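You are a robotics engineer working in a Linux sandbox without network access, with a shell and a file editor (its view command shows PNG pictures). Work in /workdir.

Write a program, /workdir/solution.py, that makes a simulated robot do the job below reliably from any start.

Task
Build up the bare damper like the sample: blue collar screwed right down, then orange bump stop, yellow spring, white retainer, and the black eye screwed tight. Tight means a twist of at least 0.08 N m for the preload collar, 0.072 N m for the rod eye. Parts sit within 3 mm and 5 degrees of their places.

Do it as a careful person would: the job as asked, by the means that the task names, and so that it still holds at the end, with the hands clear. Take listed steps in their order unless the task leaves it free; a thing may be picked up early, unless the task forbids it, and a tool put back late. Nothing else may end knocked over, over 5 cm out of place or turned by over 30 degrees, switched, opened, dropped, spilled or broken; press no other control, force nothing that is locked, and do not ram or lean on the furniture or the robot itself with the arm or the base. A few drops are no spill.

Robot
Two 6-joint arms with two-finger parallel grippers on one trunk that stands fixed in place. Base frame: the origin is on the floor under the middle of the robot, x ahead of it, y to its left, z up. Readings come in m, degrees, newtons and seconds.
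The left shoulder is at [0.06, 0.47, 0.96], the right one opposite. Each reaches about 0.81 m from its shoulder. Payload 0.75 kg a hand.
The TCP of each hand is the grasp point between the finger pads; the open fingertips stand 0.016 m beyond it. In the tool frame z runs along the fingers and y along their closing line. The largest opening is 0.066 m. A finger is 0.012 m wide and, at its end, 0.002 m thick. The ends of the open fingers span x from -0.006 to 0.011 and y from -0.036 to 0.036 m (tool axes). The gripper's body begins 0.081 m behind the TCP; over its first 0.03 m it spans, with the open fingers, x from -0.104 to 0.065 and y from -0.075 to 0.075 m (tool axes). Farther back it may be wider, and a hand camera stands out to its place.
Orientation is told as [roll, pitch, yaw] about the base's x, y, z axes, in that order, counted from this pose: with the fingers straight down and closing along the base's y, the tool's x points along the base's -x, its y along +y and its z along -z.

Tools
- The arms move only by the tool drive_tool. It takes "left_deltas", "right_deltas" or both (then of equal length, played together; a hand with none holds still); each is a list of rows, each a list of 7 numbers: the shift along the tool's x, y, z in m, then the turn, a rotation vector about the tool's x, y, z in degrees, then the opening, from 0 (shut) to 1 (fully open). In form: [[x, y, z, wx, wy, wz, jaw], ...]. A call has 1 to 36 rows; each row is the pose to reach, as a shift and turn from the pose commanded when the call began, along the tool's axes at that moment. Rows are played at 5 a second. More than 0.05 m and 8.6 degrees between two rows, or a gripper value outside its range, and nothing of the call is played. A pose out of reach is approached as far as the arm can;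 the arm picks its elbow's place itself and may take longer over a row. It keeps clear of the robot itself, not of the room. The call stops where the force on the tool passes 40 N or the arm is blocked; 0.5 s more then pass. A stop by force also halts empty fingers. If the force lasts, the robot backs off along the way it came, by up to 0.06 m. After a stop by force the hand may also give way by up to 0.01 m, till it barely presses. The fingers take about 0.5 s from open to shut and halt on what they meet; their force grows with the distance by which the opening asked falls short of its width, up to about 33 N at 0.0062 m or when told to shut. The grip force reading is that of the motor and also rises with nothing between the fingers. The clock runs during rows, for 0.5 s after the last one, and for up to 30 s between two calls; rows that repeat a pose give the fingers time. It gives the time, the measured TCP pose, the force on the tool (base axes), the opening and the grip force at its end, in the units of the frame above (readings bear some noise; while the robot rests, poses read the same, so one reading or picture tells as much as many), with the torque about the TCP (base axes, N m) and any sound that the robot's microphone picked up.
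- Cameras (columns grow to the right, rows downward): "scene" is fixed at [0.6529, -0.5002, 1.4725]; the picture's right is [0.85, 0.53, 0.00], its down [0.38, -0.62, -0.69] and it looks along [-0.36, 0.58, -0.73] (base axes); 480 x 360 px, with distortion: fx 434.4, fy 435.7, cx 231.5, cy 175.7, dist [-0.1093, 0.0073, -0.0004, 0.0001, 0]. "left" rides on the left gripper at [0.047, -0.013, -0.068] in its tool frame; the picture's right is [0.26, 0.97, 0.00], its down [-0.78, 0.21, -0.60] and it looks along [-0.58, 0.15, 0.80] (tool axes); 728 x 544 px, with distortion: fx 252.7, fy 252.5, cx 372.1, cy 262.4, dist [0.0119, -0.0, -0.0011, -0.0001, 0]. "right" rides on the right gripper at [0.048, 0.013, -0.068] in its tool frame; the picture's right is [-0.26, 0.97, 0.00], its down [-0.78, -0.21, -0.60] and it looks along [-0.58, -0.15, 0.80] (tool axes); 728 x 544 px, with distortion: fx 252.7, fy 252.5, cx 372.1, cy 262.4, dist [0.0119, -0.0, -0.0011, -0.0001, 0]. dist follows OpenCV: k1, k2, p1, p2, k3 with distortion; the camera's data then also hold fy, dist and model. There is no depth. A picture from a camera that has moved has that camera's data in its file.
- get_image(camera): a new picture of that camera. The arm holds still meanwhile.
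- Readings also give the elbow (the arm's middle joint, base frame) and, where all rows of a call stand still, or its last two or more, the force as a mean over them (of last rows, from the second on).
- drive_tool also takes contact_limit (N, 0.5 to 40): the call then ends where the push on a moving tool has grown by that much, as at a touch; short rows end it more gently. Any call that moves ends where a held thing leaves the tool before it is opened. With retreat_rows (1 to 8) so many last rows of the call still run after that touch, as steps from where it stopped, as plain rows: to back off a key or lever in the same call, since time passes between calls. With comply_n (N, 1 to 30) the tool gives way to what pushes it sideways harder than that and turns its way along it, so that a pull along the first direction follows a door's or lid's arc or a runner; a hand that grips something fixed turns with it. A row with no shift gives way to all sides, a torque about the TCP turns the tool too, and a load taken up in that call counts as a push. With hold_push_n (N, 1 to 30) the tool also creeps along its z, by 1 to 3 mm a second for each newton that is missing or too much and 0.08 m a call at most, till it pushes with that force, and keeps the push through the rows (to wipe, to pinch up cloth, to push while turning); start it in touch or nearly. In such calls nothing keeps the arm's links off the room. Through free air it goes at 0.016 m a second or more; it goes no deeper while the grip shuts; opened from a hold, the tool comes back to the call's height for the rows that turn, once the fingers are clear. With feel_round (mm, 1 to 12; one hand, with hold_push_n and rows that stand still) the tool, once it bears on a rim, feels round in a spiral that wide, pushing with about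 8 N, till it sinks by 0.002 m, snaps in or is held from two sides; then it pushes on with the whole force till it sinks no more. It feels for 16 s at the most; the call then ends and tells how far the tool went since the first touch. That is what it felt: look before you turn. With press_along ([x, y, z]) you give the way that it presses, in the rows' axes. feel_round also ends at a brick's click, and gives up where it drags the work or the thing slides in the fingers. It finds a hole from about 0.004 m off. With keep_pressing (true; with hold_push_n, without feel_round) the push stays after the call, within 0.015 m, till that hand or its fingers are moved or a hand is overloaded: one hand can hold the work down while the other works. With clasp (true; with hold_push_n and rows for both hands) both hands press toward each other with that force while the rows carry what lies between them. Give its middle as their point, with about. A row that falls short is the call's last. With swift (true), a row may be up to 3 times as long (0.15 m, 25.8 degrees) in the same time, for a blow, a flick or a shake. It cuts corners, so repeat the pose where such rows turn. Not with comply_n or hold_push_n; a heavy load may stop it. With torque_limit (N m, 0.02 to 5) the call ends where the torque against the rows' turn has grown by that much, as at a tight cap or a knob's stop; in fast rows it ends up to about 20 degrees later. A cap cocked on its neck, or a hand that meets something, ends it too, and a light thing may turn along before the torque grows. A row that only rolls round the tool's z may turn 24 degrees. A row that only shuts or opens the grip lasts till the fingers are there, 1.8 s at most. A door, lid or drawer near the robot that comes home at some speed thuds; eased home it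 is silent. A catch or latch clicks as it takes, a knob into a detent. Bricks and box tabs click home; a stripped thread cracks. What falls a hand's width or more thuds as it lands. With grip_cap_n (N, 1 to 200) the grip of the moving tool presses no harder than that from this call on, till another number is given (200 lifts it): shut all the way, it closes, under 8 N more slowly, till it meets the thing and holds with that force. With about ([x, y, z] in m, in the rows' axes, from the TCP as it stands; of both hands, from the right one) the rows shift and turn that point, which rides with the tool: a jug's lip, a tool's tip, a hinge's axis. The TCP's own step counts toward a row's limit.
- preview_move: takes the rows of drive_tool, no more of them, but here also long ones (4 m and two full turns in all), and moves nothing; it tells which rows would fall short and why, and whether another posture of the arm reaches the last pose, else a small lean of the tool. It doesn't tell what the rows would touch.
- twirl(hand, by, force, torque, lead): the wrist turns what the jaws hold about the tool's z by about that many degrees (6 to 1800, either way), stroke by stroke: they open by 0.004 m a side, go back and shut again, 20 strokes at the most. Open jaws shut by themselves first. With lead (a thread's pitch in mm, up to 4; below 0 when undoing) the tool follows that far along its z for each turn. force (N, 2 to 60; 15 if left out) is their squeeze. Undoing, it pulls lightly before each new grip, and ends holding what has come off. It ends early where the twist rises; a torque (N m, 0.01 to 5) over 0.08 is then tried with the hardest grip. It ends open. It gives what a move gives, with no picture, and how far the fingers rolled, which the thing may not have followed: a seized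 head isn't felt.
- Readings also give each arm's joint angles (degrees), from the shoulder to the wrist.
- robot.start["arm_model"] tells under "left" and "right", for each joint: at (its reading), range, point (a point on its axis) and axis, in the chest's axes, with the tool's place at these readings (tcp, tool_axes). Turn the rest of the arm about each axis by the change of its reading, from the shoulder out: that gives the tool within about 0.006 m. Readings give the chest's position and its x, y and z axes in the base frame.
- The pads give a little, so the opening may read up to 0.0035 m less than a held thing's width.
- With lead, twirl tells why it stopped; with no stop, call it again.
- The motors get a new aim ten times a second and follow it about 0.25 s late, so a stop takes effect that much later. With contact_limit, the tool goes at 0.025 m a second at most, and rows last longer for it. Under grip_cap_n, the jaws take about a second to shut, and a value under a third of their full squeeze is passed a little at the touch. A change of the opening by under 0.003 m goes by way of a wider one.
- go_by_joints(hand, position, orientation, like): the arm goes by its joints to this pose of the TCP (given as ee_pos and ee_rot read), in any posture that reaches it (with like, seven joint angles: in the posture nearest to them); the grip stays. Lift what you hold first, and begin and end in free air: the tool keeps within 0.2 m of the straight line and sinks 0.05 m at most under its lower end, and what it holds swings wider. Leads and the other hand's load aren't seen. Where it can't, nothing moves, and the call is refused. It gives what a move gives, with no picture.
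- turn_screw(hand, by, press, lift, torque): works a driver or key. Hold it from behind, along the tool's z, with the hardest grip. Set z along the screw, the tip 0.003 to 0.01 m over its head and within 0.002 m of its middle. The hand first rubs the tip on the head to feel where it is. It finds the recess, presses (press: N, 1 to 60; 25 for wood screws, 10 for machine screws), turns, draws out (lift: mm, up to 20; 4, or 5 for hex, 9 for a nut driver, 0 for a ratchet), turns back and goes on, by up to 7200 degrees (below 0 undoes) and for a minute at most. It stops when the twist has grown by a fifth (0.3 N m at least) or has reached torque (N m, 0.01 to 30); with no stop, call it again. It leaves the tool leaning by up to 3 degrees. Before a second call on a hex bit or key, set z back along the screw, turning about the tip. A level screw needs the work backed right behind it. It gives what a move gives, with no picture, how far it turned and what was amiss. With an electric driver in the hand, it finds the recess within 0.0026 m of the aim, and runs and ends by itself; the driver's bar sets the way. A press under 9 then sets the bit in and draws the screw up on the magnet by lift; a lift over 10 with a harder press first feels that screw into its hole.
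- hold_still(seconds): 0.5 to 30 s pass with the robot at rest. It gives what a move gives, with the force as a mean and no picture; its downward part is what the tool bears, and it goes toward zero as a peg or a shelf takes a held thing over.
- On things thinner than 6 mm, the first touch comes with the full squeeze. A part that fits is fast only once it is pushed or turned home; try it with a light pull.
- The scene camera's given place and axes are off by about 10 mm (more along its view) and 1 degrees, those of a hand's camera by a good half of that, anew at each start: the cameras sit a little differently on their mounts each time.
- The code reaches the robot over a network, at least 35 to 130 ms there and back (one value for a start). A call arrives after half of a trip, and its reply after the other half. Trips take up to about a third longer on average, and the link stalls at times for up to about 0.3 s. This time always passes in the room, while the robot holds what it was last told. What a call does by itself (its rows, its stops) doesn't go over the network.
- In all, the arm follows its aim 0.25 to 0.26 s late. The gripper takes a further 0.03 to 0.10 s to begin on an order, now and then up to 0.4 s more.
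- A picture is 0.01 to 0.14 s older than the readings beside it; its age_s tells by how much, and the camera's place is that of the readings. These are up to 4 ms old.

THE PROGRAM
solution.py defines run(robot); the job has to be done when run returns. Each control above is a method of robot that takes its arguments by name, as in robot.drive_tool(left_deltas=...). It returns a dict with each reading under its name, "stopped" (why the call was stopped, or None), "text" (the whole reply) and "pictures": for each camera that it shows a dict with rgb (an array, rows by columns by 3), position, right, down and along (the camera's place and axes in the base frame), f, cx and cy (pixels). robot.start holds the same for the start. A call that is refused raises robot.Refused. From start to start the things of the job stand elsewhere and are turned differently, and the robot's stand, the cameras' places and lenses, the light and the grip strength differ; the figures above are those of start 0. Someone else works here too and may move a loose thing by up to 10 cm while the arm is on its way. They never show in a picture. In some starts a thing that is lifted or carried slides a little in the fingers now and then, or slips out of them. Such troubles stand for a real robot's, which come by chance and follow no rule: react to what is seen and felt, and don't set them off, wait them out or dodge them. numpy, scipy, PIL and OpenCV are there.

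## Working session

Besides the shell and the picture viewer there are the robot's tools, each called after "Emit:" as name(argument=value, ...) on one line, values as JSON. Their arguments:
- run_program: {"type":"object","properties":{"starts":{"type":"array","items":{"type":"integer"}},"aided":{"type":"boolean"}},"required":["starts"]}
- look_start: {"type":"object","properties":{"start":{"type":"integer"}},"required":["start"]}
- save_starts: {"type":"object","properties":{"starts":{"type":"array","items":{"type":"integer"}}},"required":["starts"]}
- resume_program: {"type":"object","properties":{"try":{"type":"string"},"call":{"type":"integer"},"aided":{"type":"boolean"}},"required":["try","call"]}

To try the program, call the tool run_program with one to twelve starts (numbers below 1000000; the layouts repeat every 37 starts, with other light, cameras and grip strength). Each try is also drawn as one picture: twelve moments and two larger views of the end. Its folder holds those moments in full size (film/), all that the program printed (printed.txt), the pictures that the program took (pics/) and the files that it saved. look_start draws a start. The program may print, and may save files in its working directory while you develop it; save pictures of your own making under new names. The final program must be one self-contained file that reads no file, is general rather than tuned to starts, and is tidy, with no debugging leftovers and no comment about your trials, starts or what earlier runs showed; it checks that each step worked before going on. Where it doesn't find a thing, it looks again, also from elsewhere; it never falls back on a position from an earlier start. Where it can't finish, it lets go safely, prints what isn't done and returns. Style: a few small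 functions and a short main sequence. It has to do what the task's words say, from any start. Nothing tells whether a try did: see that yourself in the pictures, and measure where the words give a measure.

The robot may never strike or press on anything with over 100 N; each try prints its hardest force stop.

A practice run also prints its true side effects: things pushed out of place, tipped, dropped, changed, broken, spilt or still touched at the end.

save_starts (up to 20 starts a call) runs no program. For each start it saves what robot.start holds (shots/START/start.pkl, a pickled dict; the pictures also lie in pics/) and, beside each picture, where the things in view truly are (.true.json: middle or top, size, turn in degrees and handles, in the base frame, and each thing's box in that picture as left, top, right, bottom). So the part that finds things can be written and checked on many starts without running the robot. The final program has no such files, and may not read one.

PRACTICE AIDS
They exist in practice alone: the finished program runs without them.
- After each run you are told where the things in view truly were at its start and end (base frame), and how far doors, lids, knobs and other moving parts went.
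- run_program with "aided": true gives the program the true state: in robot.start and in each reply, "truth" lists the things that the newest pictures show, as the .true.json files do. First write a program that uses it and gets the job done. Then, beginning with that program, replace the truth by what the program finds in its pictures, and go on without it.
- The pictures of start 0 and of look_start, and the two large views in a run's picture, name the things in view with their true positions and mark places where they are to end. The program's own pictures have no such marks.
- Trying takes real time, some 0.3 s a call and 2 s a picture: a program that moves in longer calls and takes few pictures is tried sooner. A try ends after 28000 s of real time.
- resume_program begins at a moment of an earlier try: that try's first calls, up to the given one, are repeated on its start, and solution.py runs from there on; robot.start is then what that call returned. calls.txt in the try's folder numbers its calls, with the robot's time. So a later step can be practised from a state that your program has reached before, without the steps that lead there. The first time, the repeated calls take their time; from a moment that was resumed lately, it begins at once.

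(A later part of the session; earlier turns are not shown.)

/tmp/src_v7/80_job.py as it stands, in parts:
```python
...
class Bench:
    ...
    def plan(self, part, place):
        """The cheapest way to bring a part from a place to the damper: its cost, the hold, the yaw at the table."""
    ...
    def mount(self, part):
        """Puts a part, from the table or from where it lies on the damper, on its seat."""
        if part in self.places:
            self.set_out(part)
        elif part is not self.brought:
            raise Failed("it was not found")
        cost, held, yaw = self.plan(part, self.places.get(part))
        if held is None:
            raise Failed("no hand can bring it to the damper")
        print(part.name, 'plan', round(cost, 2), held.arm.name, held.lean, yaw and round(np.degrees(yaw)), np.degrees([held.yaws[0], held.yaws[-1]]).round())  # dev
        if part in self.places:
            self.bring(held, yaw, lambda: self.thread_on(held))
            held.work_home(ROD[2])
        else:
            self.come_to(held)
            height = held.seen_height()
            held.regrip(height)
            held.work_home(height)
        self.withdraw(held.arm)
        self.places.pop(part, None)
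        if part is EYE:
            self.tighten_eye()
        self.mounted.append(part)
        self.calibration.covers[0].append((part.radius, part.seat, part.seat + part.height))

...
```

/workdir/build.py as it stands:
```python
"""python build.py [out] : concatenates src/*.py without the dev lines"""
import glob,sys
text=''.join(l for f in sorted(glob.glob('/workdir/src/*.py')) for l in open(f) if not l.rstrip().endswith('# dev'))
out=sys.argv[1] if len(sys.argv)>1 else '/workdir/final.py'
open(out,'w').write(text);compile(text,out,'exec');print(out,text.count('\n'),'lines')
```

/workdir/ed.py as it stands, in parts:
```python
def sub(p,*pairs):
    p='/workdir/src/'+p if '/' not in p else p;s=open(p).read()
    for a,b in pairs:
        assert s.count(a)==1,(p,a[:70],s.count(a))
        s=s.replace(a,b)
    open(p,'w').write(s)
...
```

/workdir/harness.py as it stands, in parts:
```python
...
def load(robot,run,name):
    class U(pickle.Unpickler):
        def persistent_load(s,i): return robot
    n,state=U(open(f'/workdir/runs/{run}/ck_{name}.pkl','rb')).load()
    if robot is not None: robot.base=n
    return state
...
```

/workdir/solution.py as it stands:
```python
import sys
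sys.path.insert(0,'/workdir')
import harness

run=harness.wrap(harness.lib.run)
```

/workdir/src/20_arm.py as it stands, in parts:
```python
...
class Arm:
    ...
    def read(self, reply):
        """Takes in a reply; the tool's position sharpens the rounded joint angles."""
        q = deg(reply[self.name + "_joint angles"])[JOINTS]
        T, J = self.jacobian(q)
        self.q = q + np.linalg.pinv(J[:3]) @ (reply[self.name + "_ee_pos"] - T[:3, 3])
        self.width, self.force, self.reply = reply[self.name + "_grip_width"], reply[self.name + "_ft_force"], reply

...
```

Emit:
run_program(starts=[110,111,112,113,114,115,116,117], aided=true)

```text
start 110: the program ran to its end; ended at 762 s after 357 calls; force stops 0; side effects: none; picture: runs/044_start110/film.png
truly, at the start (base frame, m): bump stop middle [0.312, -0.05, 0.756], turned -57.0 degrees; coil spring middle [0.318, 0.003, 0.787], turned 140.0 degrees; spring retainer middle [0.427, -0.248, 0.754], turned 86.0 degrees; preload collar middle [0.406, -0.055, 0.754], turned -170.0 degrees; rod eye middle [0.363, -0.248, 0.765], turned -170.0 degrees; wheel nut middle [0.565, 0.04, 0.78], turned -120.0 degrees; wheel nut middle [0.565, 0.085, 0.78], turned -70.0 degrees; narrow model wheel middle [0.575, -0.235, 0.771], turned -40.0 degrees; hub carrier middle [0.567, 0.038, 0.766], turned -120.0 degrees; model shock absorber middle [0.567, -0.015, 0.757], turned -90.0 degrees; model shock absorber middle [0.567, -0.05, 0.757], turned -90.0 degrees; wide model wheel middle [0.58, -0.34, 0.776], turned -90.0 degrees; hub carrier middle [0.568, 0.086, 0.766], turned -70.0 degrees; shock absorber rod middle [0.592, -0.015, 0.757], slid to -0.0 (shut 0.0, open 0.011); shock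 absorber rod middle [0.592, -0.05, 0.757], slid to -0.0 (shut 0.0, open 0.011); tester switch middle [0.64, 0.01, 0.78], slid to 0.0 (shut 0.0, open 0.01)
truly, at the end (base frame, m): bump stop middle [0.435, -0.14, 0.844], turned -129.0 degrees; coil spring middle [0.435, -0.141, 0.833], turned 110.0 degrees; spring retainer middle [0.435, -0.14, 0.869], turned 108.0 degrees; preload collar middle [0.435, -0.14, 0.791], turned -165.0 degrees; rod eye middle [0.435, -0.14, 0.889], turned 124.0 degrees; cooling head middle [0.41, -0.555, 0.764], turned -90.0 degrees; cylinder liner middle [0.39, -0.625, 0.755], turned -90.0 degrees; silencer middle [0.515, -0.528, 0.757], turned -90.0 degrees; wide model wheel middle [0.58, -0.34, 0.776], turned -90.0 degrees
truly, parts that move: shock absorber rod slides from 0 (shut) to 11 (open) mm: -0 at the start, -0 to -0 on the way, -0 at the end; tester switch slides from 0 (shut) to 10 (open) mm: 0 at the start, 0 to 0 on the way, 0 at the end; tester knob turns from 0 (shut) to 135 (open) degrees: 45 at the start, 45 to 45 on the way, 45 at the end; servo arm turns from -70 (shut) to 70 (open) degrees: 20 at the start, 20 to 20 on the way, 20 at the end; top desk cabinet drawer slides from 0 (shut) to 315 (open) mm: 0 at the start, 0 to 0 on the way, 0 at the end
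collar T[ 435 -140  791] y-165 t0 | stop T[ 435 -140  844] y-129 t0 | spring T[ 435 -141  833] y110 t0 | retainer T[ 435 -140  869] y108 t0 | eye T[ 435 -140  889] y124 t0

start 111: the program ran to its end; ended at 729 s after 363 calls; force stops 0; side effects: none; picture: runs/044_start111/film.png
truly, at the start (base frame, m): bump stop middle [0.316, 0.022, 0.756], turned -69.0 degrees; coil spring middle [0.354, 0.153, 0.787], turned -109.0 degrees; spring retainer middle [0.524, -0.143, 0.754], turned -100.0 degrees; preload collar middle [0.384, 0.054, 0.754], turned -77.0 degrees; rod eye middle [0.415, -0.05, 0.765], turned 19.0 degrees; wheel nut middle [0.41, 0.247, 0.78], turned -25.0 degrees; wheel nut middle [0.442, 0.216, 0.78], turned -75.0 degrees; hub carrier middle [0.411, 0.25, 0.766], turned -25.0 degrees; hub carrier middle [0.445, 0.216, 0.766], turned -75.0 degrees; model shock absorber middle [0.482, 0.178, 0.757], turned -45.0 degrees; tester switch middle [0.516, 0.247, 0.78], slid to 0.0 (shut 0.0, open 0.01); shock absorber rod middle [0.5, 0.196, 0.757], slid to -0.0 (shut 0.0, open 0.011); model shock absorber middle [0.507, 0.153, 0.757], turned -45.0 degrees; drive shaft middle [0.402, 0.345, 0.753], turned -49.0 degrees; shock absorber rod middle [0.525, 0.171, 0.757], slid to -0.0 (shut 0.0, open 0.011); tester knob middle [0.541, 0.265, 0.782], turned to 45.0 degrees (shut 0.0, open 135.0)
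truly, at the end (base frame, m): bump stop middle [0.477, -0.004, 0.844], turned -56.0 degrees; coil spring middle [0.478, -0.004, 0.833], turned -95.0 degrees; spring retainer middle [0.477, -0.003, 0.869], turned -53.0 degrees; preload collar middle [0.477, -0.004, 0.791], turned -87.0 degrees; rod eye middle [0.477, -0.004, 0.889], turned -111.0 degrees; hub carrier middle [0.411, 0.25, 0.766], turned -25.0 degrees; hub carrier middle [0.445, 0.216, 0.766], turned -75.0 degrees; model shock absorber middle [0.482, 0.178, 0.757], turned -45.0 degrees
truly, parts that move: tester switch slides from 0 (shut) to 10 (open) mm: 0 at the start, 0 to 0 on the way, 0 at the end; shock absorber rod slides from 0 (shut) to 11 (open) mm: -0 at the start, -0 to -0 on the way, -0 at the end; tester knob turns from 0 (shut) to 135 (open) degrees: 45 at the start, 45 to 45 on the way, 45 at the end
collar T[477  -4 791] y-87 t0 | stop T[477  -4 844] y-56 t0 | spring T[478  -4 833] y-95 t0 | retainer T[477  -3 869] y-53 t0 | eye T[477  -4 889] y-111 t0

start 112: the program ran to its end; ended at 825 s after 398 calls; force stops 0; side effects: none; picture: runs/044_start112/film.png
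truly, at the start (base frame, m): bump stop middle [0.299, 0.013, 0.756], turned 84.0 degrees; coil spring middle [0.482, 0.155, 0.787], turned -29.0 degrees; spring retainer middle [0.356, -0.058, 0.754], turned 76.0 degrees; preload collar middle [0.392, 0.037, 0.754], turned 19.0 degrees; rod eye middle [0.41, -0.118, 0.765], turned -153.0 degrees; wheel nut middle [0.565, 0.14, 0.78], turned -120.0 degrees; wheel nut middle [0.565, 0.185, 0.78], turned -70.0 degrees; hub carrier middle [0.568, 0.138, 0.766], turned -120.0 degrees; model shock absorber middle [0.567, 0.085, 0.757], turned -90.0 degrees; model shock absorber middle [0.567, 0.05, 0.757], turned -90.0 degrees; narrow model wheel middle [0.575, -0.135, 0.771], turned -40.0 degrees; hub carrier middle [0.568, 0.186, 0.766], turned -70.0 degrees; wide model wheel middle [0.58, -0.24, 0.776], turned -90.0 degrees; shock absorber rod middle [0.592, 0.085, 0.757], slid to -0.0 (shut 0.0, open 0.011); shock absorber rod middle [0.592, 0.05, 0.757], slid to -0.0 (shut 0.0, open 0.011)
truly, at the end (base frame, m): bump stop middle [0.435, -0.04, 0.844], turned 36.0 degrees; coil spring middle [0.436, -0.04, 0.833], turned -42.0 degrees; spring retainer middle [0.435, -0.04, 0.869], turned 100.0 degrees; preload collar middle [0.435, -0.04, 0.791], turned 21.0 degrees; rod eye middle [0.435, -0.04, 0.889], turned 104.0 degrees; cooling head middle [0.41, -0.455, 0.764], turned -90.0 degrees; cylinder liner middle [0.39, -0.525, 0.755], turned -90.0 degrees; silencer middle [0.515, -0.428, 0.757], turned -90.0 degrees
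truly, parts that move: shock absorber rod slides from 0 (shut) to 11 (open) mm: -0 at the start, -0 to -0 on the way, -0 at the end; tester switch slides from 0 (shut) to 10 (open) mm: 0 at the start, 0 to 0 on the way, 0 at the end; tester knob turns from 0 (shut) to 135 (open) degrees: 45 at the start, 45 to 45 on the way, 45 at the end; servo arm turns from -70 (shut) to 70 (open) degrees: 20 at the start, 20 to 20 on the way, 20 at the end; top desk cabinet drawer slides from 0 (shut) to 315 (open) mm: 0 at the start, 0 to 0 on the way, 0 at the end
!! call 134 orange bump stop: it is not where it was hand z0.8063 T[368  42 756] y62 t0
collar T[435 -40 791] y21 t0 | stop T[435 -40 844] y36 t0 | spring T[436 -40 833] y-42 t0 | retainer T[435 -40 869] y100 t0 | eye T[435 -40 889] y104 t0

start 113: the program ran to its end; ended at 862 s after 428 calls; force stops 0; side effects: none; picture: runs/044_start113/film.png
truly, at the start (base frame, m): bump stop middle [0.36, 0.106, 0.756], turned -29.0 degrees; coil spring middle [0.457, 0.112, 0.787], turned -39.0 degrees; spring retainer middle [0.442, -0.115, 0.754], turned -22.0 degrees; preload collar middle [0.409, 0.051, 0.754], turned -171.0 degrees; rod eye middle [0.509, -0.087, 0.765], turned -126.0 degrees; hub carrier middle [0.617, 0.189, 0.766], turned -120.0 degrees; hub carrier middle [0.618, 0.236, 0.766], turned -70.0 degrees; model shock absorber middle [0.617, 0.135, 0.757], turned -90.0 degrees; narrow model wheel middle [0.625, -0.085, 0.771], turned -40.0 degrees; model shock absorber middle [0.617, 0.1, 0.757], turned -90.0 degrees; wide model wheel middle [0.63, -0.19, 0.776], turned -90.0 degrees; shock absorber rod middle [0.642, 0.135, 0.757], slid to -0.0 (shut 0.0, open 0.011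); shock absorber rod middle [0.642, 0.1, 0.757], slid to -0.0 (shut 0.0, open 0.011); cooling head middle [0.46, -0.405, 0.764], turned -90.0 degrees; tester switch middle [0.69, 0.16, 0.78], slid to 0.0 (shut 0.0, open 0.01); tester knob middle [0.72, 0.155, 0.782], turned to 45.0 degrees (shut 0.0, open 135.0)
truly, at the end (base frame, m): bump stop middle [0.485, 0.01, 0.844], turned -13.0 degrees; coil spring middle [0.486, 0.01, 0.833], turned -46.0 degrees; spring retainer middle [0.485, 0.01, 0.869], turned 47.0 degrees; preload collar middle [0.485, 0.01, 0.791], turned -150.0 degrees; rod eye middle [0.485, 0.01, 0.889], turned -116.0 degrees; cooling head middle [0.46, -0.405, 0.764], turned -90.0 degrees; cylinder liner middle [0.44, -0.475, 0.755], turned -90.0 degrees; silencer middle [0.565, -0.378, 0.757], turned -90.0 degrees
truly, parts that move: shock absorber rod slides from 0 (shut) to 11 (open) mm: -0 at the start, -0 to -0 on the way, -0 at the end; tester switch slides from 0 (shut) to 10 (open) mm: 0 at the start, 0 to 0 on the way, 0 at the end; tester knob turns from 0 (shut) to 135 (open) degrees: 45 at the start, 45 to 45 on the way, 45 at the end; servo arm turns from -70 (shut) to 70 (open) degrees: 20 at the start, 20 to 20 on the way, 20 at the end; top desk cabinet drawer slides from 0 (shut) to 315 (open) mm: 0 at the start, 0 to 0 on the way, 0 at the end; second desk cabinet drawer slides from 0 (shut) to 315 (open) mm: 0 at the start, 0 to 0 on the way, 0 at the end
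collar T[485  10 791] y-150 t0 | stop T[485  10 844] y-13 t0 | spring T[486  10 833] y-46 t0 | retainer T[485  10 869] y47 t0 | eye T[485  10 889] y-116 t0

start 114: the program ran to its end; ended at 879 s after 422 calls; force stops 0; side effects: none; picture: runs/044_start114/film.png
truly, at the start (base frame, m): bump stop middle [0.378, 0.04, 0.756], turned -16.0 degrees; coil spring middle [0.403, 0.129, 0.787], turned -38.0 degrees; spring retainer middle [0.378, -0.29, 0.754], turned 36.0 degrees; preload collar middle [0.484, -0.005, 0.754], turned -33.0 degrees; rod eye middle [0.355, -0.081, 0.765], turned 14.0 degrees; wheel nut middle [0.565, 0.135, 0.78], turned -70.0 degrees; hub carrier middle [0.568, 0.088, 0.766], turned -120.0 degrees; model shock absorber middle [0.567, 0.035, 0.757], turned -90.0 degrees; hub carrier middle [0.568, 0.136, 0.766], turned -70.0 degrees; model shock absorber middle [0.567, 0.0, 0.757], turned -90.0 degrees; shock absorber rod middle [0.592, 0.035, 0.757], slid to -0.0 (shut 0.0, open 0.011); shock absorber rod middle [0.592, 0.0, 0.757], slid to -0.0 (shut 0.0, open 0.011); tester switch middle [0.64, 0.06, 0.78], slid to 0.0 (shut 0.0, open 0.01); tester knob middle [0.67, 0.055, 0.782], turned to 45.0 degrees (shut 0.0, open 135.0); narrow model wheel middle [0.575, -0.185, 0.771], turned -40.0 degrees; drive shaft middle [0.628, 0.21, 0.753], turned -94.0 degrees
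truly, at the end (base frame, m): bump stop middle [0.435, -0.09, 0.844], turned -1.0 degrees; coil spring middle [0.435, -0.091, 0.833], turned -70.0 degrees; spring retainer middle [0.435, -0.09, 0.869], turned 53.0 degrees; preload collar middle [0.435, -0.09, 0.791], turned 161.0 degrees; rod eye middle [0.435, -0.09, 0.889], turned -92.0 degrees; cylinder liner middle [0.39, -0.575, 0.755], turned -90.0 degrees; silencer middle [0.515, -0.478, 0.757], turned -90.0 degrees; wide model wheel middle [0.58, -0.29, 0.776], turned -90.0 degrees
truly, parts that move: shock absorber rod slides from 0 (shut) to 11 (open) mm: -0 at the start, -0 to -0 on the way, -0 at the end; tester switch slides from 0 (shut) to 10 (open) mm: 0 at the start, 0 to 0 on the way, 0 at the end; tester knob turns from 0 (shut) to 135 (open) degrees: 45 at the start, 45 to 45 on the way, 45 at the end; servo arm turns from -70 (shut) to 70 (open) degrees: 20 at the start, 20 to 20 on the way, 20 at the end
!! call 41 blue collar: it is not where it was hand z0.7984 T[519 -52 754] y-34 t0
collar T[435 -90 791] y161 t0 | stop T[435 -90 844] y-1 t0 | spring T[435 -91 833] y-70 t0 | retainer T[435 -90 869] y53 t0 | eye T[435 -90 889] y-92 t0

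start 115: the program ran to its end; ended at 823 s after 388 calls; force stops 0; side effects: none; picture: runs/044_start115/film.png
truly, at the start (base frame, m): bump stop middle [0.29, -0.026, 0.756], turned -161.0 degrees; coil spring middle [0.381, 0.045, 0.787], turned 85.0 degrees; spring retainer middle [0.396, -0.177, 0.754], turned 146.0 degrees; preload collar middle [0.348, -0.012, 0.754], turned 54.0 degrees; rod eye middle [0.394, -0.314, 0.765], turned -60.0 degrees; wide model wheel middle [0.58, -0.29, 0.776], turned -90.0 degrees; narrow model wheel middle [0.575, -0.185, 0.771], turned -40.0 degrees; cooling head middle [0.41, -0.505, 0.764], turned -90.0 degrees; silencer middle [0.515, -0.478, 0.757], turned -90.0 degrees; wide model wheel middle [0.685, -0.29, 0.776], turned -65.0 degrees; narrow model wheel middle [0.68, -0.185, 0.771], turned -15.0 degrees; model shock absorber middle [0.567, 0.0, 0.757], turned -90.0 degrees; shock absorber rod middle [0.592, 0.0, 0.757], slid to -0.0 (shut 0.0, open 0.011); wheel nut middle [0.565, 0.09, 0.78], turned -120.0 degrees; cylinder liner middle [0.39, -0.575, 0.755], turned -90.0 degrees; wheel nut middle [0.565, 0.135, 0.78], turned -70.0 degrees
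truly, at the end (base frame, m): bump stop middle [0.435, -0.09, 0.844], turned 121.0 degrees; coil spring middle [0.435, -0.09, 0.833], turned 69.0 degrees; spring retainer middle [0.435, -0.09, 0.869], turned 42.0 degrees; preload collar middle [0.435, -0.09, 0.791], turned 42.0 degrees; rod eye middle [0.435, -0.09, 0.889], turned -93.0 degrees; cooling head middle [0.41, -0.505, 0.764], turned -90.0 degrees; cylinder liner middle [0.39, -0.575, 0.755], turned -90.0 degrees; silencer middle [0.515, -0.478, 0.757], turned -90.0 degrees; wide model wheel middle [0.58, -0.29, 0.776], turned -90.0 degrees
truly, parts that move: shock absorber rod slides from 0 (shut) to 11 (open) mm: -0 at the start, -0 to -0 on the way, -0 at the end; tester switch slides from 0 (shut) to 10 (open) mm: 0 at the start, 0 to 0 on the way, 0 at the end; tester knob turns from 0 (shut) to 135 (open) degrees: 45 at the start, 45 to 45 on the way, 45 at the end; servo arm turns from -70 (shut) to 70 (open) degrees: 20 at the start, 20 to 20 on the way, 20 at the end; top desk cabinet drawer slides from 0 (shut) to 315 (open) mm: 0 at the start, 0 to 0 on the way, 0 at the end; second desk cabinet drawer slides from 0 (shut) to 315 (open) mm: 0 at the start, 0 to 0 on the way, 0 at the end
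!! call 206 white retainer: it is not where it was hand z0.7955 T[ 314 -129  754] y144 t0
collar T[435 -90 791] y42 t0 | stop T[435 -90 844] y121 t0 | spring T[435 -90 833] y69 t0 | retainer T[435 -90 869] y42 t0 | eye T[435 -90 889] y-93 t0

start 116: the program ran to its end; ended at 890 s after 426 calls; force stops 0; side effects: none; picture: runs/044_start116/film.png
truly, at the start (base frame, m): bump stop middle [0.348, 0.093, 0.756], turned 144.0 degrees; coil spring middle [0.436, 0.145, 0.787], turned 154.0 degrees; spring retainer middle [0.383, 0.017, 0.754], turned 24.0 degrees; preload collar middle [0.467, 0.065, 0.754], turned -137.0 degrees; rod eye middle [0.289, -0.031, 0.765], turned -175.0 degrees; wheel nut middle [0.565, 0.135, 0.78], turned -70.0 degrees; hub carrier middle [0.568, 0.136, 0.766], turned -70.0 degrees; hub carrier middle [0.567, 0.089, 0.766], turned -120.0 degrees; model shock absorber middle [0.567, 0.035, 0.757], turned -90.0 degrees; model shock absorber middle [0.567, 0.0, 0.757], turned -90.0 degrees; shock absorber rod middle [0.592, 0.035, 0.757], slid to -0.0 (shut 0.0, open 0.011); tester switch middle [0.64, 0.06, 0.78], slid to 0.0 (shut 0.0, open 0.01); shock absorber rod middle [0.592, 0.0, 0.757], slid to -0.0 (shut 0.0, open 0.011); drive shaft middle [0.628, 0.21, 0.753], turned -94.0 degrees
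truly, at the end (base frame, m): bump stop middle [0.435, -0.09, 0.844], turned 109.0 degrees; coil spring middle [0.435, -0.09, 0.833], turned 171.0 degrees; spring retainer middle [0.435, -0.09, 0.869], turned -22.0 degrees; preload collar middle [0.435, -0.09, 0.791], turned -135.0 degrees; rod eye middle [0.435, -0.09, 0.889], turned -18.0 degrees; cooling head middle [0.41, -0.505, 0.764], turned -90.0 degrees; cylinder liner middle [0.39, -0.575, 0.755], turned -90.0 degrees; silencer middle [0.515, -0.478, 0.757], turned -90.0 degrees; wide model wheel middle [0.58, -0.29, 0.776], turned -90.0 degrees
truly, parts that move: shock absorber rod slides from 0 (shut) to 11 (open) mm: -0 at the start, -0 to -0 on the way, -0 at the end; tester switch slides from 0 (shut) to 10 (open) mm: 0 at the start, 0 to 0 on the way, 0 at the end; tester knob turns from 0 (shut) to 135 (open) degrees: 45 at the start, 45 to 45 on the way, 45 at the end; servo arm turns from -70 (shut) to 70 (open) degrees: 20 at the start, 20 to 20 on the way, 20 at the end
!! call 132 orange bump stop: it is not where it was hand z0.797 T[400 140 756] y134 t0
collar T[435 -90 791] y-135 t0 | stop T[435 -90 844] y109 t0 | spring T[435 -90 833] y171 t0 | retainer T[435 -90 869] y-22 t0 | eye T[435 -90 889] y-18 t0

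start 117: the program ran to its end; ended at 882 s after 448 calls; force stops 0; side effects: none; picture: runs/044_start117/film.png
truly, at the start (base frame, m): bump stop middle [0.393, -0.007, 0.756], turned -110.0 degrees; coil spring middle [0.463, 0.005, 0.787], turned 108.0 degrees; spring retainer middle [0.461, -0.237, 0.754], turned 89.0 degrees; preload collar middle [0.506, -0.064, 0.754], turned -166.0 degrees; rod eye middle [0.382, -0.229, 0.765], turned -159.0 degrees; hub carrier middle [0.617, 0.038, 0.766], turned -120.0 degrees; hub carrier middle [0.618, 0.086, 0.766], turned -70.0 degrees; model shock absorber middle [0.617, -0.015, 0.757], turned -90.0 degrees; model shock absorber middle [0.617, -0.05, 0.757], turned -90.0 degrees; shock absorber rod middle [0.642, -0.015, 0.757], slid to -0.0 (shut 0.0, open 0.011)
truly, at the end (base frame, m): bump stop middle [0.485, -0.14, 0.844], turned -112.0 degrees; coil spring middle [0.485, -0.141, 0.833], turned 70.0 degrees; spring retainer middle [0.485, -0.14, 0.869], turned 98.0 degrees; preload collar middle [0.485, -0.14, 0.791], turned -171.0 degrees; rod eye middle [0.485, -0.14, 0.889], turned 84.0 degrees; cooling head middle [0.46, -0.555, 0.764], turned -90.0 degrees; cylinder liner middle [0.44, -0.625, 0.755], turned -90.0 degrees; silencer middle [0.565, -0.528, 0.757], turned -90.0 degrees
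truly, parts that move: shock absorber rod slides from 0 (shut) to 11 (open) mm: -0 at the start, -0 to -0 on the way, -0 at the end; tester switch slides from 0 (shut) to 10 (open) mm: 0 at the start, 0 to 0 on the way, 0 at the end; tester knob turns from 0 (shut) to 135 (open) degrees: 45 at the start, 45 to 45 on the way, 45 at the end; servo arm turns from -70 (shut) to 70 (open) degrees: 20 at the start, 20 to 20 on the way, 20 at the end; top desk cabinet drawer slides from 0 (shut) to 315 (open) mm: 0 at the start, 0 to 0 on the way, 0 at the end
collar T[ 485 -140  791] y-171 t0 | stop T[ 485 -140  844] y-112 t0 | spring T[ 485 -141  833] y70 t0 | retainer T[ 485 -140  869] y98 t0 | eye T[ 485 -140  889] y84 t0
```

```bash
cd /workdir && cat > t_margin.py <<'E'
import sys,pickle,re,os,numpy as np
PN=['preload collar','bump stop','coil spring','spring retainer','rod eye']
for run in sys.argv[1:]:
    L=[e for e in pickle.load(open(f'{run}/log.pkl','rb')) if e[0]!='note'];txt=open(f'{run}/dbg.txt').read()
    F=max((np.linalg.norm(r[h+'_ft_force']),i) for i,(n,kw,r) in enumerate(L) if n=='drive_tool' and 'time' in r for h in('left','right'))
    first={};moved={}
    for n,kw,r in L:
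        for t in r.get('truth') or []:
            if t['name'] in PN: continue
            c=np.array(t['centre']);lst=first.setdefault(t['name'],[]);d=[np.linalg.norm(c-x) for x in lst]
            if not d or min(d)>0.03: lst.append(c)
            elif min(d)>0.0025: moved[t['name']]=round(max(moved.get(t['name'],0),min(d)*1000))
    stock=min(float(x) for x in re.findall(r'stock \D+ (\d\.\d+)',txt))
    place=min(min(map(float,x.split())) for x in re.findall(r'place \[([^\]]+)\]',txt) if min(map(float,x.split()))>0.25)
    pecks=[len(set(re.findall(r'peck (\[[^\]]+\] \[[^\]]+\])',s))) for s in re.split(r'\n[^\n ][^\n]* plan ',txt)[1:] if 'peck' in s]
    cost=max(float(x) for x in re.findall(r'(?<!head) plan (\d+\.\d+)',txt))
    tot=[]
    for part,zmax,zmin in (('preload collar',.7975,.785),('rod eye',.8955,.885)):
        T=None;prev=None;top=0
        for name,kw,r in L[1:]:
            t=[t for t in r.get('truth') or [] if t['name']==part]
            if name!='drive_tool' or not t: continue
            t=t[0]
            if T is not None: T+=(prev-t['yaw']+60)%360-60;top=max(top,T)
            elif 'torque_limit' in kw and zmin<t['centre'][2]<zmax: T=(prev-t['yaw']+60)%360-60
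            prev=t['yaw']
        tot.append('%d/%d'%(T or 0,top))
    print(os.path.basename(run).ljust(13),'F%.0f@%d'%F,'stock',stock,'place',place,'pecks',pecks,'cost',cost,'turn',*tot,'setout'*('set out' in txt),moved or '')
E
python t_margin.py runs/03[67]* runs/04[2-4]*
```

```text
036_start87   F29@407 stock 0.73 place 0.84 pecks [1, 2, 1, 2, 4] cost 1.62 turn 1440/1440 1522/1522  {'drive shaft': 22}
036_start88   F26@390 stock 0.91 place 0.45 pecks [1, 1, 1, 1, 2] cost 1.17 turn 1440/1440 1556/1556  {'drive shaft': 22}
036_start89   F29@371 stock 0.82 place 0.84 pecks [1, 1, 1, 1, 1] cost 0.92 turn 1464/1464 1551/1551  {'drive shaft': 22}
036_start90   F28@119 stock 0.74 place 0.66 pecks [1, 2, 1, 2, 2] cost 1.64 turn 1439/1439 1565/1565 setout {'drive shaft': 22}
036_start91   F22@213 stock 0.79 place 0.87 pecks [1, 1, 1, 1, 1] cost 1.98 turn 1514/1514 1520/1520 setout {'drive shaft': 23}
036_start92   F26@363 stock 0.72 place 0.84 pecks [1, 4, 1, 2, 1] cost 1.89 turn 1440/1440 1531/1531 setout {'drive shaft': 22}
036_start93   F22@368 stock 0.79 place 0.86 pecks [1, 2, 1, 2, 1] cost 0.83 turn 1458/1458 1523/1523  {'drive shaft': 22}
036_start94   F20@27 stock 0.79 place 0.74 pecks [1, 1, 1, 2, 1] cost 0.83 turn 1440/1440 1514/1514  {'drive shaft': 22}
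037_start100  F26@248 stock 0.7 place 0.78 pecks [1, 1, 1, 1, 5] cost 1.91 turn 1441/1441 1541/1541 setout {'drive shaft': 22}
037_start101  F24@95 stock 0.82 place 0.66 pecks [1, 1, 1, 1, 1] cost 2.35 turn 1439/1439 1513/1513  
037_start87   F26@340 stock 0.76 place 0.84 pecks [1, 1, 1, 1, 1] cost 2.54 turn 1442/1442 1524/1524  {'drive shaft': 22}
037_start95   F25@188 stock 0.87 place 0.42 pecks [1, 1, 1, 1, 1] cost 1.33 turn 1441/1441 1533/1533  {'drive shaft': 22}
037_start96   F26@345 stock 0.77 place 0.45 pecks [1, 1, 1, 1, 1] cost 1.04 turn 1453/1453 1552/1552 setout {'drive shaft': 22}
037_start97   F23@27 stock 0.33 place 0.97 pecks [1] cost 4.97 turn 7724/7724 0/0  {'drive shaft': 22, 'model shock absorber': 15, 'shock absorber rod': 6}
037_start98   F25@350 stock 0.84 place 0.86 pecks [1, 1, 1, 1, 1] cost 1.17 turn 1440/1440 1560/1560  {'drive shaft': 22}
037_start99   F23@426 stock 0.8 place 0.83 pecks [1, 1, 1, 3, 1] cost 1.18 turn 1440/1440 1611/1611 setout {'drive shaft': 22}
042_start211  F26@342 stock 0.77 place 0.65 pecks [1, 1, 1, 1, 1] cost 1.73 turn 1440/1440 1557/1557 setout {'drive shaft': 22}
043_start102  F23@404 stock 0.85 place 0.87 pecks [1, 1, 1, 2, 1] cost 0.5 turn 1440/1440 1523/1523  {'drive shaft': 22}
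043_start103  F25@371 stock 0.72 place 0.74 pecks [1, 1, 1, 2, 1] cost 1.44 turn 1500/1500 1551/1551  {'drive shaft': 22}
043_start104  F25@409 stock 0.32 place 0.62 pecks [1, 1, 1, 1, 2] cost 1.35 turn 1440/1440 1519/1519 setout 
043_start105  F25@310 stock 0.87 place 0.86 pecks [1, 1, 1, 2, 1] cost 0.33 turn 1441/1441 1509/1509 setout {'drive shaft': 22}
043_start106  F26@357 stock 0.7 place 0.83 pecks [1, 1, 1, 1, 1] cost 1.0 turn 1440/1440 1527/1527 setout {'drive shaft': 22}
043_start107  F24@176 stock 0.74 place 0.74 pecks [1, 1, 1, 1, 1] cost 1.68 turn 1492/1492 1591/1591 setout {'drive shaft': 22}
043_start108  F18@10 stock 0.82 place 0.79 pecks [1, 1, 1, 1, 1] cost 0.5 turn 1440/1440 1533/1533  {'drive shaft': 22}
043_start109  F22@342 stock 0.75 place 0.8 pecks [1, 1, 1, 2, 1] cost 0.83 turn 1440/1440 1521/1521 setout {'drive shaft': 22}
044_start110  F20@31 stock 0.65 place 0.87 pecks [1, 1, 1, 2, 2] cost 1.75 turn 1440/1440 1538/1538  {'drive shaft': 22}
044_start111  F24@280 stock 0.85 place 0.62 pecks [1, 1, 1, 1, 1] cost 0.87 turn 1440/1441 1566/1566  {'drive shaft': 22}
044_start112  F28@309 stock 0.67 place 0.61 pecks [1, 1, 1, 1, 2] cost 0.83 turn 1463/1463 1563/1563  {'drive shaft': 22}
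044_start113  F24@303 stock 0.82 place 0.89 pecks [1, 1, 1, 1, 1] cost 1.73 turn 1440/1440 1539/1539 setout {'drive shaft': 22}
044_start114  F22@77 stock 0.89 place 0.75 pecks [1, 1, 1, 1, 1] cost 1.38 turn 1440/1440 1526/1526 setout {'drive shaft': 22}
044_start115  F27@376 stock 0.71 place 0.89 pecks [1, 1, 1, 1, 1] cost 1.48 turn 1441/1441 1536/1536  {'drive shaft': 22}
044_start116  F30@243 stock 0.68 place 0.75 pecks [1, 2, 1, 1, 1] cost 1.98 turn 1440/1440 1548/1548  {'drive shaft': 22}
044_start117  F26@48 stock 0.84 place 0.77 pecks [1, 1, 1, 2, 3] cost 0.33 turn 1440/1440 1530/1530 setout {'drive shaft': 22}
```

```bash
cd /workdir && python build.py solution.py && awk 'length>120' solution.py | wc -l && grep -n -i -E 'print|dev|truth|open\(|pickle|debug|TODO' solution.py; diff good_038.py solution.py; python - <<'E'
import ast,re,collections
src=open('/workdir/solution.py').read();tree=ast.parse(src)
names=[n.name for n in ast.walk(tree) if isinstance(n,(ast.FunctionDef,ast.ClassDef))]
names+=[t.id for n in tree.body if isinstance(n,ast.Assign) for x in n.targets for t in ast.walk(x) if isinstance(t,ast.Name)]
print('unused:',[n for n in names if len(re.findall(r'\b'+n+r'\b',src))<2])
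attrs=collections.Counter(re.findall(r'\.(\w+)',src));print('attrs once:',[a for a in set(re.findall(r'self\.(\w+)',src)) if attrs[a]<2 and a not in names])
print(sorted(((n.end_lineno-n.lineno+1,n.name) for n in ast.walk(tree) if isinstance(n,ast.FunctionDef)),reverse=True)[:8])
for f in ast.walk(tree):
    if isinstance(f,ast.FunctionDef):
        st={n.id for n in ast.walk(f) if isinstance(n,ast.Name) and isinstance(n.ctx,ast.Store)}|{a.arg for a in f.args.args};ld={n.id for n in ast.walk(f) if isinstance(n,ast.Name) and isinstance(n.ctx,ast.Load)}
        if st-ld-{'_','self'}: print(f.name,st-ld-{'_','self'})
E
```

```text
solution.py 1384 lines
0
1365:                print(f"The {part.name}: {trouble}.")
1378:        print("The damper is built up.")
1380:        print(f"Stopped: {trouble}. Not done: {', '.join(part.name for part in PARTS[len(bench.mounted):])}.")
157c157
<         self.width, self.reply = reply[self.name + "_grip_width"], reply
---
>         self.width, self.force, self.reply = reply[self.name + "_grip_width"], reply[self.name + "_ft_force"], reply
746,747c746,748
<         if part is RETAINER:
<             steps = np.clip(steps, -0.03, np.where(norm(edges[:, :2], axis=1) < 0.005, 0.5, 0.05))
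---
>         if part is RETAINER:                    # its rim is faint; its hole is darker than both sides
>             rim, hole = np.split(steps, [-20], axis=1)
>             steps = np.c_[np.minimum(abs(rim), 0.05), np.minimum(hole, np.roll(hole, 10, axis=1)).clip(-0.03, 0.5)]
802,805c803,804
<     if part is SPRING:
<         image = spring_shape(view, pose(-part.seat * UP) @ camera, 0.01)[..., None]
<     else:
<         image = np.dstack([view.colour, likeness(part, view.colour)])
---
>     own = spring_shape(view, pose(-part.seat * UP) @ camera, 0.01) if part is SPRING else likeness(part, view.colour)
>     image = np.dstack([own] if part in (SPRING, STOP) else [own, view.colour])
809,811c808,810
<         own = pose(-height * UP) @ camera
<         edges = all_edges(part, own[:3, 3])
<         pixels, normals = edge_pixels(view, own, edges[norm(edges[:, :2], axis=1) > part.bore + 0.001])
---
>         seen = pose(-height * UP) @ camera
>         edges = all_edges(part, seen[:3, 3])
>         pixels, normals = edge_pixels(view, seen, edges[norm(edges[:, :2], axis=1) > part.bore + 0.001])
907a907
> PRESSED = 12                                    # newtons, more than the joints' friction alone shows
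979a980,981
>             if arm.force[2] > PRESSED:
>                 break
unused: []
attrs once: []
[(28, 'fit_part'), (23, 'pick'), (23, 'mount'), (22, 'play'), (20, 'settle'), (20, 'peck'), (19, 'screw'), (19, 'candidates')]
mount {'cost'}
```

```bash
cd /workdir && python - <<'E'
from ed import sub
sub('80_job.py',("        cost, held, yaw = self.plan(part, self.places.get(part))","        _, held, yaw = self.plan(part, self.places.get(part))"),("'plan', round(cost, 2), held.arm.name","'plan', round(_, 2), held.arm.name"))
E
python build.py solution.py && cp solution.py final_045.py && md5sum solution.py
```

```text
solution.py 1384 lines
6a033bfb66312bbd5cf0f0db044842d0  solution.py
```

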